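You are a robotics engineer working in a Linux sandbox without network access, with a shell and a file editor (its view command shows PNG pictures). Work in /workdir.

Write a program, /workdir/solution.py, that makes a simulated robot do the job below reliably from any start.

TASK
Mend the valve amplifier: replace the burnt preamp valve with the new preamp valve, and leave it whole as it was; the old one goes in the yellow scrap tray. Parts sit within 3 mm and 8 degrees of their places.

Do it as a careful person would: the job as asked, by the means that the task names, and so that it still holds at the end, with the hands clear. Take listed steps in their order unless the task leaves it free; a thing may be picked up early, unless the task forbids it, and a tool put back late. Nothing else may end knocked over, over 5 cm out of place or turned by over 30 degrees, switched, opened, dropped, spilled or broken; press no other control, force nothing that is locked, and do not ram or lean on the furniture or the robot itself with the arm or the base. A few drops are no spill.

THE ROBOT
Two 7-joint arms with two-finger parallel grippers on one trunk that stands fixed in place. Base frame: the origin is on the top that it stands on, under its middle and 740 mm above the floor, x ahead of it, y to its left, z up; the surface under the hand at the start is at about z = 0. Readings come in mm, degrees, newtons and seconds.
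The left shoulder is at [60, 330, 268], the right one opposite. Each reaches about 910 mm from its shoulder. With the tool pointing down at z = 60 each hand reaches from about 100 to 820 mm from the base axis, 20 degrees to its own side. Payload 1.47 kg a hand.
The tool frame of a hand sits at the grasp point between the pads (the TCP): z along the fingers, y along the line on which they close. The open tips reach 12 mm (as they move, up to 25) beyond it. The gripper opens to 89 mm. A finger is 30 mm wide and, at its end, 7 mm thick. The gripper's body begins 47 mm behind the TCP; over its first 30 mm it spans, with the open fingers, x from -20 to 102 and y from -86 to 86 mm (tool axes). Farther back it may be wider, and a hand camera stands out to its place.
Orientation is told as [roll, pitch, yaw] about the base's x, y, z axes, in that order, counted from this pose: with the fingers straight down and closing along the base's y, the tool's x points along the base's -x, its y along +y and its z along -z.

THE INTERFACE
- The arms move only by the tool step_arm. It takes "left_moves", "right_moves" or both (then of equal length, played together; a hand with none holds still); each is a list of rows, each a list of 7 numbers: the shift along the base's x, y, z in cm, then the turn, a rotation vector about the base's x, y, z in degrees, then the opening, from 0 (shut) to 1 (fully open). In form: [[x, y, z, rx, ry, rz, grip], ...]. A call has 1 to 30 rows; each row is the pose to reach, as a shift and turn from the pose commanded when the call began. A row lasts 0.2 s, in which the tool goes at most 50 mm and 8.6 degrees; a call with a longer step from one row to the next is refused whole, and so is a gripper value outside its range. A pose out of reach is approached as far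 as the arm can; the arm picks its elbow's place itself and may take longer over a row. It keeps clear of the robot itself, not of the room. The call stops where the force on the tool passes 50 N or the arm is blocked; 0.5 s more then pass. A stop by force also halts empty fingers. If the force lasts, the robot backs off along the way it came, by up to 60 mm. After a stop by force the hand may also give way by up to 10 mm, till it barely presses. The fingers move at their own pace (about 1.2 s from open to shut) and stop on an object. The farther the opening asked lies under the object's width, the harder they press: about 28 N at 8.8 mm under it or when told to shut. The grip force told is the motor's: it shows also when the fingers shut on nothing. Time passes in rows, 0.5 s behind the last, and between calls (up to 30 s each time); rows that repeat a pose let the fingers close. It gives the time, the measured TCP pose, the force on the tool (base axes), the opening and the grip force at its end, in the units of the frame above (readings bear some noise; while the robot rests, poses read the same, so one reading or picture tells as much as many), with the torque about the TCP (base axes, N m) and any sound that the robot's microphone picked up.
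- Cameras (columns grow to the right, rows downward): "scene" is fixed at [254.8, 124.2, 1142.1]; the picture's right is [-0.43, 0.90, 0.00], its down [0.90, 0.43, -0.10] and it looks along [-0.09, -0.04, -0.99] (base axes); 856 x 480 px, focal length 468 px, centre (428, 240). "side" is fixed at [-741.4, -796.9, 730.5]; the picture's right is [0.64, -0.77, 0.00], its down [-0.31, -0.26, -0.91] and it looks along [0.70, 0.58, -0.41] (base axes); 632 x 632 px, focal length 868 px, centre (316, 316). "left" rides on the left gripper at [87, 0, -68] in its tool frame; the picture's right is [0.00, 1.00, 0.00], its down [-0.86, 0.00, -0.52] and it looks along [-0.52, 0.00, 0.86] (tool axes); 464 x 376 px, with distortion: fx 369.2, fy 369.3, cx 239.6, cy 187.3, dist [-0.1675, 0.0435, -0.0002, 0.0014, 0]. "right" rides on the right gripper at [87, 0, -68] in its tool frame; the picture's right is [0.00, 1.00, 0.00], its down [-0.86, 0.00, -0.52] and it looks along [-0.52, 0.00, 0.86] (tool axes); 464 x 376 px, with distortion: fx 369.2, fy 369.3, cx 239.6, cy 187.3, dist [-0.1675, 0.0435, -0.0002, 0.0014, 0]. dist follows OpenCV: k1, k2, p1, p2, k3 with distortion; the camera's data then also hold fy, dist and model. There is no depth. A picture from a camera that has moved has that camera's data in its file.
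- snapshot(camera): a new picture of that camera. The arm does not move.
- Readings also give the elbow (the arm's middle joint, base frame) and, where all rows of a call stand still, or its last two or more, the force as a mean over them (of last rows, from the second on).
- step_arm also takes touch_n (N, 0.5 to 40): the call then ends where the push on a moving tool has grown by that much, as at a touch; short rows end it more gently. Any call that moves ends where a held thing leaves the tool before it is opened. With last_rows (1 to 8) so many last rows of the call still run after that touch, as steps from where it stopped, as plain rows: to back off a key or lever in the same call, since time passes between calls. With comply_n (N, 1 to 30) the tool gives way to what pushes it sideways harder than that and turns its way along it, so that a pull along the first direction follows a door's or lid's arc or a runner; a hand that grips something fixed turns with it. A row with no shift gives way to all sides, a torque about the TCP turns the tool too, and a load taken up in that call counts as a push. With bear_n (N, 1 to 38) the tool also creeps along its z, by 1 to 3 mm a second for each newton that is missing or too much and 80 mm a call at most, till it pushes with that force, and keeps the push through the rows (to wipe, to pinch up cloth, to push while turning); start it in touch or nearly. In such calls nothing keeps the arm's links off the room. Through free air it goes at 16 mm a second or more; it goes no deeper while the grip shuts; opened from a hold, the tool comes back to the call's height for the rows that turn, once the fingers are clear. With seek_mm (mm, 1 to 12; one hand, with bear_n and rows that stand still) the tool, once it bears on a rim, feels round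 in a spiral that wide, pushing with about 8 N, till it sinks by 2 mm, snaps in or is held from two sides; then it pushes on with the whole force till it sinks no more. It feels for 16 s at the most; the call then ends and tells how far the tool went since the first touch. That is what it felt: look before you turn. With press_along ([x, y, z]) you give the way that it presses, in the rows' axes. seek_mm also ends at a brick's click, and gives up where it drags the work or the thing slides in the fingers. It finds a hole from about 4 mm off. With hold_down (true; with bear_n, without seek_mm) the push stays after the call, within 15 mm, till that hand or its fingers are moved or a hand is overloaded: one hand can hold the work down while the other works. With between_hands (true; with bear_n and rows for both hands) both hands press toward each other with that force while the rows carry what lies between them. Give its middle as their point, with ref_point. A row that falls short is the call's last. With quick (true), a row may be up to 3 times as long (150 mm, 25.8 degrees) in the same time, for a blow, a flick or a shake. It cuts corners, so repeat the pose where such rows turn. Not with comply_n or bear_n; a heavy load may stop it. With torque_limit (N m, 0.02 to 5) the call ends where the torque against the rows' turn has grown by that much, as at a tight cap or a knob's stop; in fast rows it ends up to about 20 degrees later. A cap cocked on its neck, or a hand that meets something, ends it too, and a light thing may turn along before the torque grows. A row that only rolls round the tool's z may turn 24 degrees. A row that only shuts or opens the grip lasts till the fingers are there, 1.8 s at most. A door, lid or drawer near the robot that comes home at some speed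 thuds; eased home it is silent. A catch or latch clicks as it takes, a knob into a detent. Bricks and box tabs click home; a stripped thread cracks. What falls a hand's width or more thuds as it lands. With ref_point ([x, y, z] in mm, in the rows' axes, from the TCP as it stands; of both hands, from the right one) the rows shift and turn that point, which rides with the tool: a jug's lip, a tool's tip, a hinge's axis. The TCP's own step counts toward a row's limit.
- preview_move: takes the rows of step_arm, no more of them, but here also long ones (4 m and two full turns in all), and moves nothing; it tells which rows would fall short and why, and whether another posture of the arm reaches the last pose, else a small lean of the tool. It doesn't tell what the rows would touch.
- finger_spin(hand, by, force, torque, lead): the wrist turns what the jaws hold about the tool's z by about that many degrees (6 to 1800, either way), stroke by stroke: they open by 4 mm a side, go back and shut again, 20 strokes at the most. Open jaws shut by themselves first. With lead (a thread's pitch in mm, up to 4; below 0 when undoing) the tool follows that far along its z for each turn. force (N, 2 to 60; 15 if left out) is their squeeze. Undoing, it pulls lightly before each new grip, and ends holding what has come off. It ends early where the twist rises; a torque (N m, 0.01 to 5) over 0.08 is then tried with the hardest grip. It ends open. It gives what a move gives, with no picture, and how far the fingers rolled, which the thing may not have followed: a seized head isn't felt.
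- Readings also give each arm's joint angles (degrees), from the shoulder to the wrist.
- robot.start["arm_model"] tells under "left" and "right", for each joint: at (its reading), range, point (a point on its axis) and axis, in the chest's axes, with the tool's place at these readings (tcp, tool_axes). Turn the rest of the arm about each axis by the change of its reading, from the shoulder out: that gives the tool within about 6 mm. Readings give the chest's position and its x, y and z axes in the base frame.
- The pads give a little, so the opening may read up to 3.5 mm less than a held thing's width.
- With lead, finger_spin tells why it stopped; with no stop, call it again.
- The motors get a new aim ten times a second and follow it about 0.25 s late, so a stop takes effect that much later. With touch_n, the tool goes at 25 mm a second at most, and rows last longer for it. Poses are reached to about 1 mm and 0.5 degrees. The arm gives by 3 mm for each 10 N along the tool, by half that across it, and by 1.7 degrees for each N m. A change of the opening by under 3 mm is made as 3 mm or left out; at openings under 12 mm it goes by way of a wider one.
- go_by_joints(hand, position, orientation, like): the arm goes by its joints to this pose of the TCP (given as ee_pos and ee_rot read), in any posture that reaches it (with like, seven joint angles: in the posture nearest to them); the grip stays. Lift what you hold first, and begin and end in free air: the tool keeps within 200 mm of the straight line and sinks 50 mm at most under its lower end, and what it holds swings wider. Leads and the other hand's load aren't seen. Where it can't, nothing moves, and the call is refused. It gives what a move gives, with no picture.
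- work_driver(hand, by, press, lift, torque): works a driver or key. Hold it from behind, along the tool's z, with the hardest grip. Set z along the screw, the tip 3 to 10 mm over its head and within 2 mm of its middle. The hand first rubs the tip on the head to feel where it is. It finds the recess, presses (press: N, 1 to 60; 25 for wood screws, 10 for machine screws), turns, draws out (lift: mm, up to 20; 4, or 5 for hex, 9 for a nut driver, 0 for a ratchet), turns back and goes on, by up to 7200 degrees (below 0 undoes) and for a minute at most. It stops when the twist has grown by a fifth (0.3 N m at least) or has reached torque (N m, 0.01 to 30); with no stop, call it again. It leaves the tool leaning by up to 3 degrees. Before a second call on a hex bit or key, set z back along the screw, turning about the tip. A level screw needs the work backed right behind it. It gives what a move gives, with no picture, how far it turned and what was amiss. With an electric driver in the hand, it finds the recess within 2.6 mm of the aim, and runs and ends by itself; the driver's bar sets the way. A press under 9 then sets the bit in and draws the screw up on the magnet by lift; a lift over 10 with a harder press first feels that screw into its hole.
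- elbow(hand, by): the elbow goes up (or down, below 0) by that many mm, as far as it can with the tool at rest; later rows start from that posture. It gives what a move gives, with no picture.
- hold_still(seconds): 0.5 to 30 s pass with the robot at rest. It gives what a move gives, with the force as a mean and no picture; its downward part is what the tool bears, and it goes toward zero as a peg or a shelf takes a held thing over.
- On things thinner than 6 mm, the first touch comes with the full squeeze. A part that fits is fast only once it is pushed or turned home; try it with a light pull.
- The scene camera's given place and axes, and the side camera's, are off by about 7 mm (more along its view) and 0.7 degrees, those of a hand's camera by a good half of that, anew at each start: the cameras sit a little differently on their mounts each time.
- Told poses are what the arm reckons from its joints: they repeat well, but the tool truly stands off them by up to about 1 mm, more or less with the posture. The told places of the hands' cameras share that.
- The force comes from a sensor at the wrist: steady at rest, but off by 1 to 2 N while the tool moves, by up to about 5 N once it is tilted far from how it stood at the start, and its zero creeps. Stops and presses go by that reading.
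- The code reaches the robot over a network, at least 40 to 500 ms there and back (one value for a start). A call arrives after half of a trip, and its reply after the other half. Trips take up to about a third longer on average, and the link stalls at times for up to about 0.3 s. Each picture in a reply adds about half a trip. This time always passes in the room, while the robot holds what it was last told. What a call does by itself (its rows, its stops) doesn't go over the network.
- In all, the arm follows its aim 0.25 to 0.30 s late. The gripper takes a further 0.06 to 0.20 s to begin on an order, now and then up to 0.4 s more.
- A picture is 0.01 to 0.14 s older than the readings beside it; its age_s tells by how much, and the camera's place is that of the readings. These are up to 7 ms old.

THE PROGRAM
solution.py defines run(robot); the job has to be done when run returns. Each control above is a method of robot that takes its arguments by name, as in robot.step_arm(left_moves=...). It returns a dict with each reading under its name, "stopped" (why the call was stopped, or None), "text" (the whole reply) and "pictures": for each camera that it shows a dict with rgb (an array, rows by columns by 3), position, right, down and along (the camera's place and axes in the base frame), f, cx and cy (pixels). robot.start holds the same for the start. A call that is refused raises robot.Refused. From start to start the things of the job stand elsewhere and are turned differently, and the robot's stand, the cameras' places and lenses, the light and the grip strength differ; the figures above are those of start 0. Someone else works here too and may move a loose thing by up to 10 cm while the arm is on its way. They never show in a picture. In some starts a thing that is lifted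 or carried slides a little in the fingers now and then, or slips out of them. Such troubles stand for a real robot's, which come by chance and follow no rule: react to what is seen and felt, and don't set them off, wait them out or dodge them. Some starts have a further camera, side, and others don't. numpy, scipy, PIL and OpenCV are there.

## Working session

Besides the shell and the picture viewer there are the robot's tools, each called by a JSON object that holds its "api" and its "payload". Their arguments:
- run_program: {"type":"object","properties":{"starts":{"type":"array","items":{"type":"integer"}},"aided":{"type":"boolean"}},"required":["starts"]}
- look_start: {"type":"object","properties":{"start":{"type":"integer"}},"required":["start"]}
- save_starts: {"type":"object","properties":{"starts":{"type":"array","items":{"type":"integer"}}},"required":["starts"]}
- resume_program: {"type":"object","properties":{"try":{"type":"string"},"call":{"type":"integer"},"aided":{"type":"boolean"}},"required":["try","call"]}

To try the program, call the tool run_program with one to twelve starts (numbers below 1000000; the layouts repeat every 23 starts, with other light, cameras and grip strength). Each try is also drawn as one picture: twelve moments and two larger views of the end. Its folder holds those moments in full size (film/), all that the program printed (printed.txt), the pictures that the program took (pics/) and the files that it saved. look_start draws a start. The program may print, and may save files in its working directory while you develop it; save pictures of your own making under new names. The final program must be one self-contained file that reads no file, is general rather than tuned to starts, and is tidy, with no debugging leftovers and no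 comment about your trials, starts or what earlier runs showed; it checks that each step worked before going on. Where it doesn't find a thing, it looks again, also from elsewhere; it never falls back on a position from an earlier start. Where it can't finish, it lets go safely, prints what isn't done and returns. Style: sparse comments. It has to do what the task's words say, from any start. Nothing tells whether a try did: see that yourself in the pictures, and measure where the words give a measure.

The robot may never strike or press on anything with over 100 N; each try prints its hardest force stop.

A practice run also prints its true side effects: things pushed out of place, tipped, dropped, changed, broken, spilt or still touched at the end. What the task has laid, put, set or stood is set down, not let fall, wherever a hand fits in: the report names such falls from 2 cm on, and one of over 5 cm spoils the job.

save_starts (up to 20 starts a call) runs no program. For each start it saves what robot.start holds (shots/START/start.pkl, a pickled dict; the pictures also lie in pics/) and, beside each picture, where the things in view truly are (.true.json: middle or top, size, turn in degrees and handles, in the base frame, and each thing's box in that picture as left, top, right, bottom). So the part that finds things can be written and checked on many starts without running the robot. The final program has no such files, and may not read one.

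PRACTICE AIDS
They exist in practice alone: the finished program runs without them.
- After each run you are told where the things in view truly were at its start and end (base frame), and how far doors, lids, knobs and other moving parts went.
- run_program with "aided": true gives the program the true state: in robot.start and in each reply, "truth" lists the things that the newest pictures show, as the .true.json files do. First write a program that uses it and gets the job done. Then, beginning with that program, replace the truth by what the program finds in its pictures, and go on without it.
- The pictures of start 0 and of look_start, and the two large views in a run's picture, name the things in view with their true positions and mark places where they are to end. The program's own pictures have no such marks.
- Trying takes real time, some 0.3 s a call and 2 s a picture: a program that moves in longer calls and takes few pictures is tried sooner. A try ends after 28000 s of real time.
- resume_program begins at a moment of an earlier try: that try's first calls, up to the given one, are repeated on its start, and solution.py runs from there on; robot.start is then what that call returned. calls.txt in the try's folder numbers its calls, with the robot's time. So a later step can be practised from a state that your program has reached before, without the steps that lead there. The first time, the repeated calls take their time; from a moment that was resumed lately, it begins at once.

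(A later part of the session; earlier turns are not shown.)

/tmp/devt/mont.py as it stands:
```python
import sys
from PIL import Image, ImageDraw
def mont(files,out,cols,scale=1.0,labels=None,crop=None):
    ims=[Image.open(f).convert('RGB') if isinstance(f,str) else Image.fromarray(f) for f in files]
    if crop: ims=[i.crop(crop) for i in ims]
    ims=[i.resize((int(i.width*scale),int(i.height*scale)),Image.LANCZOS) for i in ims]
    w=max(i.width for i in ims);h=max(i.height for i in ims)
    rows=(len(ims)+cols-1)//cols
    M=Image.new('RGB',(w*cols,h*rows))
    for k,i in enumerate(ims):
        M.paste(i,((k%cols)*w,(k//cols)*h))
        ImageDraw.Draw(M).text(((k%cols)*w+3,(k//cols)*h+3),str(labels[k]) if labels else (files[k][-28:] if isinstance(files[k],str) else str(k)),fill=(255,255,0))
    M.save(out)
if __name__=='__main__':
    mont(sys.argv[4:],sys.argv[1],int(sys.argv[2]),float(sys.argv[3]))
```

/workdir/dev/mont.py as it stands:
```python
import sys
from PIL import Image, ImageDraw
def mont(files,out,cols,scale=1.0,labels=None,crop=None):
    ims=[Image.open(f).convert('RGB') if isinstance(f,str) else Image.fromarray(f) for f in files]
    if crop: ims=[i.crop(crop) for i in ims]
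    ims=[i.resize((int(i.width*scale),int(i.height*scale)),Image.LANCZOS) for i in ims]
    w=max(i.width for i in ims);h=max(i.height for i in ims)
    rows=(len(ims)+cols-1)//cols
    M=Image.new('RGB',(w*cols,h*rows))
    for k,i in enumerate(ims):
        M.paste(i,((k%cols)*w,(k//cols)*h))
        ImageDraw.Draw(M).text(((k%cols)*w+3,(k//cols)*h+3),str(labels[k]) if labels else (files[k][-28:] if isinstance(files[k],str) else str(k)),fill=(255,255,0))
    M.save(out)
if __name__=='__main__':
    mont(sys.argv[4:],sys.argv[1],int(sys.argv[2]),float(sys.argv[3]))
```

{"api": "run_program", "payload": {"starts": [351,352,353,354,355,356,357,358], "aided": true}}

```text
start 351: the program ran to its end; ended at 166 s after 80 calls; force stops 0; side effects: none; picture: runs/058_start351/film.png
truly, at the start (base frame, mm): new preamp valve middle [83.0, -166.0, 39.0], turned -61.0 degrees; valve cage middle [135.0, 70.0, 115.0], turned -90.0 degrees; yellow scrap tray top [265.0, -282.0, 4.0], turned 90.0 degrees; amplifier leaflet middle [457.0, 176.0, 133.0], turned -93.0 degrees; blue mini plug middle [374.0, -138.0, 5.0], turned 90.0 degrees; blue mini plug middle [374.0, -172.0, 5.0], turned 90.0 degrees; blue mini plug middle [374.0, -102.0, 5.0], turned 90.0 degrees; valve amplifier middle [158.0, 70.0, 59.0], turned -90.0 degrees; blue mini plug middle [374.0, -208.0, 5.0], turned 90.0 degrees; blue mini plug middle [374.0, -242.0, 5.0], turned 90.0 degrees; blue harness lead middle [449.0, -119.0, 2.0]; blue harness lead middle [449.0, -189.0, 2.0]; blue mini plug middle [374.0, -278.0, 5.0], turned 90.0 degrees; blue harness lead middle [449.0, -259.0, 2.0]; yellow scrap tray middle [265.0, -282.0, 13.0], turned -90.0 degrees; spare valve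 board middle [110.0, -146.0, 11.0], turned -102.0 degrees
truly, at the end (base frame, mm): new preamp valve middle [83.0, -166.0, 39.0], turned -61.0 degrees; power valve middle [135.0, 70.0, 100.0], turned -90.0 degrees; rectifier valve middle [135.0, 14.0, 96.0], turned -90.0 degrees; valve shield middle [135.0, 126.0, 89.0], turned -90.0 degrees; valve cage middle [255.0, 531.0, 55.0], turned -90.0 degrees; burnt preamp valve middle [135.0, 126.0, 89.0], turned -90.0 degrees; yellow scrap tray top [265.0, -282.0, 4.0], turned 90.0 degrees; valve amplifier middle [158.0, 70.0, 59.0], turned -90.0 degrees; amplifier leaflet middle [457.0, 176.0, 133.0], turned -93.0 degrees; spare valve board middle [110.0, -146.0, 11.0], turned -102.0 degrees
Trouble: the arm was stopped on its way.
The amplifier is mended.

start 352: the program ran to its end; ended at 147 s after 82 calls; force stops 0; side effects: none; picture: runs/058_start352/film.png
truly, at the start (base frame, mm): new preamp valve middle [67.0, -219.0, 39.0], turned -20.0 degrees; power valve middle [135.0, 20.0, 100.0], turned -90.0 degrees; rectifier valve middle [135.0, -36.0, 96.0], turned -90.0 degrees; valve shield middle [135.0, 76.0, 89.0], turned -90.0 degrees; valve cage middle [135.0, 20.0, 115.0], turned -90.0 degrees; yellow scrap tray top [265.0, -332.0, 4.0], turned 90.0 degrees; amplifier leaflet middle [456.0, 154.0, 133.0], turned -69.0 degrees; valve amplifier middle [158.0, 20.0, 59.0], turned -90.0 degrees; blue mini plug middle [374.0, -222.0, 5.0], turned 90.0 degrees; blue mini plug middle [374.0, -152.0, 5.0], turned 90.0 degrees; blue mini plug middle [374.0, -258.0, 5.0], turned 90.0 degrees
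truly, at the end (base frame, mm): new preamp valve middle [67.0, -219.0, 39.0], turned -20.0 degrees; power valve middle [135.0, 20.0, 100.0], turned -90.0 degrees; rectifier valve middle [135.0, -36.0, 96.0], turned -90.0 degrees; valve shield middle [135.0, 76.0, 89.0], turned -90.0 degrees; valve cage middle [294.0, 484.0, 55.0], turned -90.0 degrees; burnt preamp valve middle [135.0, 76.0, 89.0], turned -90.0 degrees; yellow scrap tray top [265.0, -332.0, 4.0], turned 90.0 degrees; valve amplifier middle [158.0, 20.0, 59.0], turned -90.0 degrees; amplifier leaflet middle [456.0, 154.0, 133.0], turned -69.0 degrees; spare valve board middle [102.0, -213.0, 11.0], turned -92.0 degrees
Trouble: the arm was stopped on its way.
The amplifier is mended.

start 353: the program ran to its end; ended at 146 s after 81 calls; force stops 0; side effects: none; picture: runs/058_start353/film.png
truly, at the start (base frame, mm): new preamp valve middle [145.0, -181.0, 39.0], turned 73.0 degrees; valve cage middle [135.0, 20.0, 115.0], turned -90.0 degrees; yellow scrap tray top [265.0, -332.0, 4.0], turned 90.0 degrees; amplifier leaflet middle [449.0, 138.0, 133.0], turned -91.0 degrees; yellow scrap tray middle [265.0, -332.0, 13.0], turned -90.0 degrees; blue mini plug middle [374.0, -258.0, 5.0], turned 90.0 degrees; blue mini plug middle [374.0, -222.0, 5.0], turned 90.0 degrees; blue mini plug middle [374.0, -292.0, 5.0], turned 90.0 degrees
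truly, at the end (base frame, mm): new preamp valve middle [145.0, -181.0, 39.0], turned 73.0 degrees; power valve middle [135.0, 20.0, 100.0], turned -90.0 degrees; rectifier valve middle [135.0, -36.0, 96.0], turned -90.0 degrees; valve shield middle [135.0, 76.0, 89.0], turned -82.0 degrees; valve cage middle [293.0, 481.0, 55.0], turned -90.0 degrees; burnt preamp valve middle [135.0, 76.0, 89.0], turned -90.0 degrees; yellow scrap tray top [265.0, -332.0, 4.0], turned 90.0 degrees; valve amplifier middle [158.0, 20.0, 59.0], turned -90.0 degrees; amplifier leaflet middle [449.0, 138.0, 133.0], turned -91.0 degrees; spare valve board middle [106.0, -206.0, 11.0], turned -91.0 degrees
Trouble: the arm was stopped on its way.
The amplifier is mended.

start 354: the program ran to its end; ended at 701 s after 456 calls; force stops 0; side effects: none; picture: runs/058_start354/film.png
truly, at the start (base frame, mm): new preamp valve middle [69.0, -158.0, 39.0], turned 141.0 degrees; power valve middle [135.0, 20.0, 100.0], turned -90.0 degrees; rectifier valve middle [135.0, -36.0, 96.0], turned -90.0 degrees; valve shield middle [135.0, 76.0, 89.0], turned -90.0 degrees; valve cage middle [135.0, 20.0, 115.0], turned -90.0 degrees; yellow scrap tray top [265.0, -332.0, 4.0], turned 90.0 degrees; amplifier leaflet middle [462.0, 165.0, 133.0], turned -102.0 degrees; blue mini plug middle [374.0, -222.0, 5.0], turned 90.0 degrees; blue mini plug middle [374.0, -188.0, 5.0], turned 90.0 degrees; blue mini plug middle [374.0, -258.0, 5.0], turned 90.0 degrees; blue mini plug middle [374.0, -152.0, 5.0], turned 90.0 degrees; blue mini plug middle [374.0, -292.0, 5.0], turned 90.0 degrees; blue mini plug middle [374.0, -328.0, 5.0], turned 90.0 degrees; blue harness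 lead middle [449.0, -239.0, 2.0]; yellow scrap tray middle [265.0, -332.0, 13.0], turned -90.0 degrees; blue harness lead middle [449.0, -169.0, 2.0]
truly, at the end (base frame, mm): new preamp valve middle [69.0, -158.0, 39.0], turned 141.0 degrees; power valve middle [135.0, 20.0, 100.0], turned -90.0 degrees; rectifier valve middle [135.0, -36.0, 96.0], turned -90.0 degrees; valve shield middle [139.0, 256.0, 29.0], turned 53.0 degrees; valve cage middle [291.0, 489.0, 55.0], turned -90.0 degrees; burnt preamp valve middle [135.0, 76.0, 89.0], turned -90.0 degrees; yellow scrap tray top [265.0, -332.0, 4.0], turned 90.0 degrees; yellow scrap tray middle [265.0, -332.0, 13.0], turned -90.0 degrees; blue mini plug middle [374.0, -292.0, 5.0], turned 90.0 degrees; blue mini plug middle [374.0, -258.0, 5.0], turned 90.0 degrees; blue mini plug middle [374.0, -328.0, 5.0], turned 90.0 degrees; blue mini plug middle [374.0, -222.0, 5.0], turned 90.0 degrees; blue mini plug middle [374.0, -188.0, 5.0], turned 90.0 degrees; blue mini plug middle [374.0, -152.0, 5.0], turned 90.0 degrees; blue harness lead middle [449.0, -309.0, 2.0]; blue harness lead middle [449.0, -239.0, 2.0]
Trouble: the arm was stopped on its way.
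Trouble: the shield is nowhere to be seen.
Trouble: the shield is nowhere to be seen.
Trouble: the shield is nowhere to be seen.
Trouble: the shield is nowhere to be seen.
Trouble: the shield is nowhere to be seen.
Not done: take the shield off, put the burnt valve in the scrap tray, fit the new valve, put the shield back, put the cage back.

start 355: the program ran to its end; ended at 192 s after 114 calls; force stops 0; side effects: none; picture: runs/058_start355/film.png
truly, at the start (base frame, mm): new preamp valve middle [43.0, -174.0, 27.0], turned 100.0 degrees; valve cage middle [135.0, 70.0, 115.0], turned -90.0 degrees; yellow scrap tray top [265.0, -282.0, 4.0], turned 90.0 degrees; amplifier leaflet middle [445.0, 136.0, 133.0], turned -90.0 degrees; valve amplifier middle [158.0, 70.0, 59.0], turned -90.0 degrees; blue mini plug middle [374.0, -138.0, 5.0], turned 90.0 degrees; blue mini plug middle [374.0, -102.0, 5.0], turned 90.0 degrees; blue mini plug middle [374.0, -172.0, 5.0], turned 90.0 degrees; blue mini plug middle [374.0, -208.0, 5.0], turned 90.0 degrees; blue harness lead middle [449.0, -119.0, 2.0]; blue mini plug middle [374.0, -242.0, 5.0], turned 90.0 degrees; blue harness lead middle [449.0, -189.0, 2.0]
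truly, at the end (base frame, mm): new preamp valve middle [43.0, -174.0, 27.0], turned 100.0 degrees; power valve middle [135.0, 70.0, 100.0], turned -90.0 degrees; rectifier valve middle [135.0, 14.0, 96.0], turned -90.0 degrees; valve shield middle [135.0, 126.0, 89.0], turned -147.0 degrees; valve cage middle [255.0, 530.0, 55.0], turned -90.0 degrees; burnt preamp valve middle [135.0, 126.0, 89.0], turned -90.0 degrees; yellow scrap tray top [265.0, -282.0, 4.0], turned 90.0 degrees; valve amplifier middle [158.0, 70.0, 59.0], turned -90.0 degrees; amplifier leaflet middle [445.0, 136.0, 133.0], turned -90.0 degrees
Trouble: the arm was stopped on its way.
The amplifier is mended.

start 356: the program ran to its end; ended at 183 s after 114 calls; force stops 0; side effects: none; picture: runs/058_start356/film.png
truly, at the start (base frame, mm): new preamp valve middle [159.0, -254.0, 39.0], turned 90.0 degrees; valve cage middle [135.0, 20.0, 115.0], turned -90.0 degrees; yellow scrap tray top [265.0, -332.0, 4.0], turned 90.0 degrees; amplifier leaflet middle [451.0, 173.0, 133.0], turned -104.0 degrees; valve amplifier middle [158.0, 20.0, 59.0], turned -90.0 degrees; blue mini plug middle [374.0, -292.0, 5.0], turned 90.0 degrees; blue mini plug middle [374.0, -328.0, 5.0], turned 90.0 degrees; blue mini plug middle [374.0, -258.0, 5.0], turned 90.0 degrees; blue mini plug middle [374.0, -152.0, 5.0], turned 90.0 degrees; yellow scrap tray middle [265.0, -332.0, 13.0], turned -90.0 degrees; blue mini plug middle [374.0, -222.0, 5.0], turned 90.0 degrees; blue harness lead middle [449.0, -309.0, 2.0]; blue mini plug middle [374.0, -188.0, 5.0], turned 90.0 degrees; blue harness lead middle [449.0, -239.0, 2.0]; blue harness lead middle [449.0, -169.0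, 2.0]; spare valve board middle [124.0, -209.0, 11.0], turned -83.0 degrees
truly, at the end (base frame, mm): new preamp valve middle [159.0, -254.0, 39.0], turned 90.0 degrees; power valve middle [135.0, 20.0, 100.0], turned -90.0 degrees; rectifier valve middle [135.0, -36.0, 96.0], turned -90.0 degrees; valve shield middle [135.0, 76.0, 89.0], turned -45.0 degrees; valve cage middle [293.0, 481.0, 55.0], turned -90.0 degrees; burnt preamp valve middle [135.0, 76.0, 89.0], turned -90.0 degrees; yellow scrap tray top [265.0, -332.0, 4.0], turned 90.0 degrees; valve amplifier middle [158.0, 20.0, 59.0], turned -90.0 degrees; amplifier leaflet middle [451.0, 173.0, 133.0], turned -104.0 degrees; spare valve board middle [124.0, -209.0, 11.0], turned -83.0 degrees
Trouble: the arm was stopped on its way.
The amplifier is mended.

start 357: the program ran to its end; ended at 176 s after 114 calls; force stops 0; side effects: none; picture: runs/058_start357/film.png
truly, at the start (base frame, mm): new preamp valve middle [143.0, -159.0, 27.0], turned 72.0 degrees; valve cage middle [135.0, 20.0, 115.0], turned -90.0 degrees; yellow scrap tray top [265.0, -332.0, 4.0], turned 90.0 degrees; amplifier leaflet middle [447.0, 134.0, 133.0], turned -90.0 degrees; blue mini plug middle [374.0, -222.0, 5.0], turned 90.0 degrees; blue mini plug middle [374.0, -258.0, 5.0], turned 90.0 degrees; blue mini plug middle [374.0, -188.0, 5.0], turned 90.0 degrees; blue mini plug middle [374.0, -292.0, 5.0], turned 90.0 degrees; blue mini plug middle [374.0, -152.0, 5.0], turned 90.0 degrees; yellow scrap tray middle [265.0, -332.0, 13.0], turned -90.0 degrees; blue mini plug middle [374.0, -328.0, 5.0], turned 90.0 degrees; blue harness lead middle [449.0, -239.0, 2.0]; blue harness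 lead middle [449.0, -169.0, 2.0]; valve amplifier middle [158.0, 20.0, 59.0], turned -90.0 degrees; blue harness lead middle [449.0, -309.0, 2.0]; spare valve board middle [88.0, -187.0, 11.0], turned -88.0 degrees
truly, at the end (base frame, mm): new preamp valve middle [143.0, -159.0, 27.0], turned 72.0 degrees; power valve middle [135.0, 20.0, 100.0], turned -90.0 degrees; rectifier valve middle [135.0, -36.0, 96.0], turned -90.0 degrees; valve shield middle [135.0, 76.0, 89.0], turned 167.0 degrees; valve cage middle [288.0, 492.0, 55.0], turned -90.0 degrees; burnt preamp valve middle [135.0, 76.0, 89.0], turned -90.0 degrees; yellow scrap tray top [265.0, -332.0, 4.0], turned 90.0 degrees; valve amplifier middle [158.0, 20.0, 59.0], turned -90.0 degrees; amplifier leaflet middle [447.0, 134.0, 133.0], turned -90.0 degrees; spare valve board middle [88.0, -187.0, 11.0], turned -88.0 degrees
Trouble: the arm was stopped on its way.
The amplifier is mended.

start 358: the program ran to its end; ended at 546 s after 289 calls; force stops 0; side effects: none; picture: runs/058_start358/film.png
truly, at the start (base frame, mm): new preamp valve middle [120.0, -114.0, 39.0], turned -14.0 degrees; power valve middle [135.0, 70.0, 100.0], turned -90.0 degrees; rectifier valve middle [135.0, 14.0, 96.0], turned -90.0 degrees; valve shield middle [135.0, 126.0, 89.0], turned -90.0 degrees; valve cage middle [135.0, 70.0, 115.0], turned -90.0 degrees; yellow scrap tray top [265.0, -282.0, 4.0], turned 90.0 degrees; amplifier leaflet middle [458.0, 160.0, 133.0], turned -72.0 degrees; valve amplifier middle [158.0, 70.0, 59.0], turned -90.0 degrees; blue mini plug middle [374.0, -102.0, 5.0], turned 90.0 degrees; blue mini plug middle [374.0, -138.0, 5.0], turned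 90.0 degrees; blue mini plug middle [374.0, -172.0, 5.0], turned 90.0 degrees; blue mini plug middle [374.0, -208.0, 5.0], turned 90.0 degrees
truly, at the end (base frame, mm): new preamp valve middle [120.0, -114.0, 39.0], turned -14.0 degrees; power valve middle [135.0, 70.0, 100.0], turned -90.0 degrees; rectifier valve middle [135.0, 14.0, 96.0], turned -90.0 degrees; valve shield middle [135.0, 126.0, 89.0], turned 124.0 degrees; valve cage middle [255.0, 530.0, 55.0], turned -90.0 degrees; burnt preamp valve middle [135.0, 126.0, 89.0], turned -90.0 degrees; yellow scrap tray top [265.0, -282.0, 4.0], turned 90.0 degrees; valve amplifier middle [158.0, 70.0, 59.0], turned -90.0 degrees; amplifier leaflet middle [458.0, 160.0, 133.0], turned -72.0 degrees; spare valve board middle [95.0, -155.0, 11.0], turned -86.0 degrees
Trouble: the arm was stopped on its way.
Trouble: the fingers met something over the shield.
Trouble: the arm was stopped on its way.
The amplifier is mended.
```

```bash
cd /workdir/runs; grep -nE "TROUBLE|found|lead|grasp|DROP|sight|refit shield" 058_start354/log.txt | cut -c1-200| head -50; ls 058_start354/v*.png | sed -n 10,40p; echo; grep -nE "TROUBLE|found|lead|grasp|DROP|sight" 058_start358/log.txt | cut -c1-200| head -50
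```

```text
30:grasp 0.0 30 [135.13  19.89 176.  ] [ 0.   -0.   90.07] 42.0
47:refit shield 1 [ 0.14  0.15  0.    0.   -0.   -0.  ] 1.0 | T [135.0, 76.0, 89.0] -90.0 0
52:refit shield 1 [ 0.35  0.1  -0.   -0.   -0.    0.  ] 0.93 | T [135.0, 76.0, 89.0] -90.0 0
56:DROP shield [139.9, 109.5, 192.5]
57:TROUBLE the arm was stopped on its way | T [139.0, 256.0, 29.0] 53.0 180
62:refit shield 1 [ 5.73 -0.72  0.   -0.   -0.    0.  ] 0.24 | T [139.0, 256.0, 29.0] 53.0 180
63:refit shield 1 [ 1.67 -1.6   0.    0.    0.    0.  ] 0.22 | T [139.0, 256.0, 29.0] 53.0 180
117:TROUBLE the shield is nowhere to be seen | T [139.0, 256.0, 29.0] 53.0 180
123:refit shield 1 [ 5.51  2.11  0.   -0.    0.    0.  ] 0.26 | T [139.0, 256.0, 29.0] 53.0 180
124:refit shield 1 [ 3.62 -2.42  0.    0.    0.    0.  ] 0.1 | T [139.0, 256.0, 29.0] 53.0 180
156:lead [136.8  257.78   0.    20.41   0.  ] -2.26
163:found [148.  289.8   0.  300.4  90. ] -8.01 | T [139.0, 256.0, 29.0] 53.0 180
185:TROUBLE the shield is nowhere to be seen | T [139.0, 256.0, 29.0] 53.0 180
190:refit shield 1 [ 4.57  2.7   0.   -0.   -0.    0.  ] 0.18 | T [139.0, 256.0, 29.0] 53.0 180
191:refit shield 1 [ 1.42  1.1   0.   -0.    0.    0.  ] 0.18 | T [139.0, 256.0, 29.0] 53.0 180
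223:lead [136.6  257.69   0.   -19.69   0.  ] -2.8
230:found [149.19 290.8    0.   290.01  90.  ] -6.27 | T [139.0, 256.0, 29.0] 53.0 180
251:TROUBLE the shield is nowhere to be seen | T [139.0, 256.0, 29.0] 53.0 180
256:refit shield 1 [ 6.07  1.31  0.   -0.   -0.   -0.  ] 0.23 | T [139.0, 256.0, 29.0] 53.0 180
257:refit shield 1 [ 3.99 -3.02  0.    0.    0.    0.  ] 0.21 | T [139.0, 256.0, 29.0] 53.0 180
288:lead [136.29 258.02   0.    -4.88   0.  ] -2.73
295:found [149.08 290.73   0.   290.37  90.  ] -7.28 | T [139.0, 256.0, 29.0] 53.0 180
317:TROUBLE the shield is nowhere to be seen | T [139.0, 256.0, 29.0] 53.0 180
322:refit shield 1 [ 3.77 -3.21  0.   -0.    0.    0.  ] 0.24 | T [139.0, 256.0, 29.0] 53.0 180
323:refit shield 1 [ 1.79  0.32  0.   -0.    0.    0.  ] 0.15 | T [139.0, 256.0, 29.0] 53.0 180
354:lead [136.82 257.67   0.     3.26   0.  ] -2.16
361:found [149.37 290.57   0.   289.23  90.  ] -7.82 | T [139.0, 256.0, 29.0] 53.0 180
382:TROUBLE the shield is nowhere to be seen | T [139.0, 256.0, 29.0] 53.0 180
058_start354/v041_shield_grip.png
058_start354/v050_shield_over.png
058_start354/v054_amp.png
058_start354/v057_amp.png
058_start354/v060_amp.png
058_start354/v064_shield_far.png
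058_start354/v067_shield_far.png
058_start354/v070_shield_far.png
058_start354/v073_shield_far.png
058_start354/v077_shield_far.png
058_start354/v080_shield_far.png
058_start354/v084_shield_far.png
058_start354/v087_shield_far.png
058_start354/v090_shield_far.png
058_start354/v093_shield_far.png
058_start354/v096_shield_far.png
058_start354/v099_shield_far.png
058_start354/v102_shield_far.png
058_start354/v106_shield_far.png
058_start354/v110_shield_far.png
058_start354/v114_shield_far.png
058_start354/v117_shield_far.png
058_start354/v121_shield_far.png
058_start354/v127_shield_over.png
058_start354/v131_amp.png
058_start354/v134_amp.png
058_start354/v137_amp.png
058_start354/v142_shield_far.png
058_start354/v145_shield_far.png
058_start354/v148_shield_far.png
058_start354/v151_shield_far.png

30:grasp 0.0 30 [134.92  70.04 176.  ] [ 0.   -0.   89.89] 42.0
62:grasp 13.67 44 [383.5  440.31  50.9 ] [  0.    -0.   149.89] 42.0
75:DROP shield [161.1, 158.1, 194.4]
76:TROUBLE the arm was stopped on its way | T [154.0, 198.0, 73.0] -108.0 90
100:lead [127.12 205.92  60.   164.36  90.  ] 5.84
107:found [127.2  205.44  60.   164.94  90.  ] 3.76 | T [154.0, 198.0, 73.0] -108.0 90
117:grasp 393.85 34 [157.72 199.55  94.38] [  1.14   8.63 164.73] 42.0
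119:sight -0.52 | T [154.0, 198.0, 73.0] -108.0 90
122:TROUBLE the fingers met something over the shield | T [154.0, 198.0, 73.0] -108.0 90
131:lead [127.04 207.55  60.   167.89  90.  ] 4.61
138:found [126.54 206.04  60.   165.29  90.  ] 3.05 | T [154.0, 198.0, 73.0] -108.0 90
142:grasp 330.74 34 [156.52 198.16  93.  ] [  0.    -0.   -14.71] 42.0
144:sight 6.35 | T [154.0, 198.0, 73.0] -108.0 90
158:grasp 100.73 44 [163.81 695.37  34.31] [ 15.98 -20.93 104.48] 42.0
160:sight -11.95 | T [164.0, 702.0, 13.0] 15.0 90
170:lead [171.25 675.17   0.   283.86  90.  ] 7.34
177:found [158.33 727.89  -0.   105.    90.  ] 6.47 | T [164.0, 702.0, 13.0] 15.0 90
180:grasp 87.62 44 [163.4  708.95  31.23] [-20.91 -27.25 -72.92] 42.0
182:sight -6.32 | T [164.0, 702.0, 13.0] 15.0 90
195:grasp 13.67 44 [164.69 701.76  50.65] [  0.    -0.   134.89] 42.0
200:grasp 0.12 44 [180.31 701.85  51.59] [ 70.33  -0.   165.69] 42.0
208:TROUBLE the arm was stopped on its way | T [70.0, 685.0, 21.0] -71.0 101
218:lead [ 86.17 693.18   0.    25.59  90.  ] 1.12
227:found [ 85.65 693.06   0.    24.98  90.  ] 5.41 | T [61.0, 681.0, 13.0] -64.0 90
230:grasp 87.46 44 [ 67.88 684.78  31.23] [ -42.92   -9.51 -149.68] 42.0
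232:sight -15.4 | T [61.0, 681.0, 13.0] -64.0 90
241:lead [ 86.04 693.67   0.    28.19  90.  ] 5.09
249:found [ 85.24 693.85   0.    26.62  90.  ] 5.02 | T [61.0, 681.0, 13.0] -64.0 90
252:grasp 87.48 44 [ 67.71 685.07  31.23] [ -42.48  -10.05 -148.13] 42.0
254:sight -15.31 | T [61.0, 681.0, 13.0] -64.0 90
267:grasp 13.67 44 [164.32 702.03  50.94] [  0.    -0.   134.89] 42.0
```

```bash
cd /workdir/runs/058_start354; sed -n 60,165p log.txt | grep -E "snap|lead|found" | head -50 | tr '\n' ';'; python3 ../../dev/mont.py /tmp/m.png 4 0.85 v054_amp.png v057_amp.png v060_amp.png v064_shield_far.png v067_shield_far.png v070_shield_far.png v073_shield_far.png v077_shield_far.png v080_shield_far.png $(ls v*near.png | head -3)
```

```text
50 snap shield_over;54 snap amp;57 snap amp;60 snap amp;64 snap shield_far;67 snap shield_far;70 snap shield_far;73 snap shield_far;77 snap shield_far;80 snap shield_far;84 snap shield_far;87 snap shield_far;90 snap shield_far;93 snap shield_far;96 snap shield_far;99 snap shield_far;102 snap shield_far;106 snap shield_far;110 snap shield_far;114 snap shield_far;117 snap shield_far;121 snap shield_far;127 snap shield_over;131 snap amp;134 snap amp;137 snap amp;142 snap shield_far;145 snap shield_far;148 snap shield_far;151 snap shield_far;154 snap shield_far;157 snap shield_far;161 snap shield_far;164 snap shield_far;167 snap shield_far;lead [136.8  257.78   0.    20.41   0.  ] -2.26;170 snap shield_near;173 snap shield_near;176 snap shield_near;found [148.  289.8   0.  300.4  90. ] -8.01 | T [139.0, 256.0, 29.0] 53.0 180;
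```

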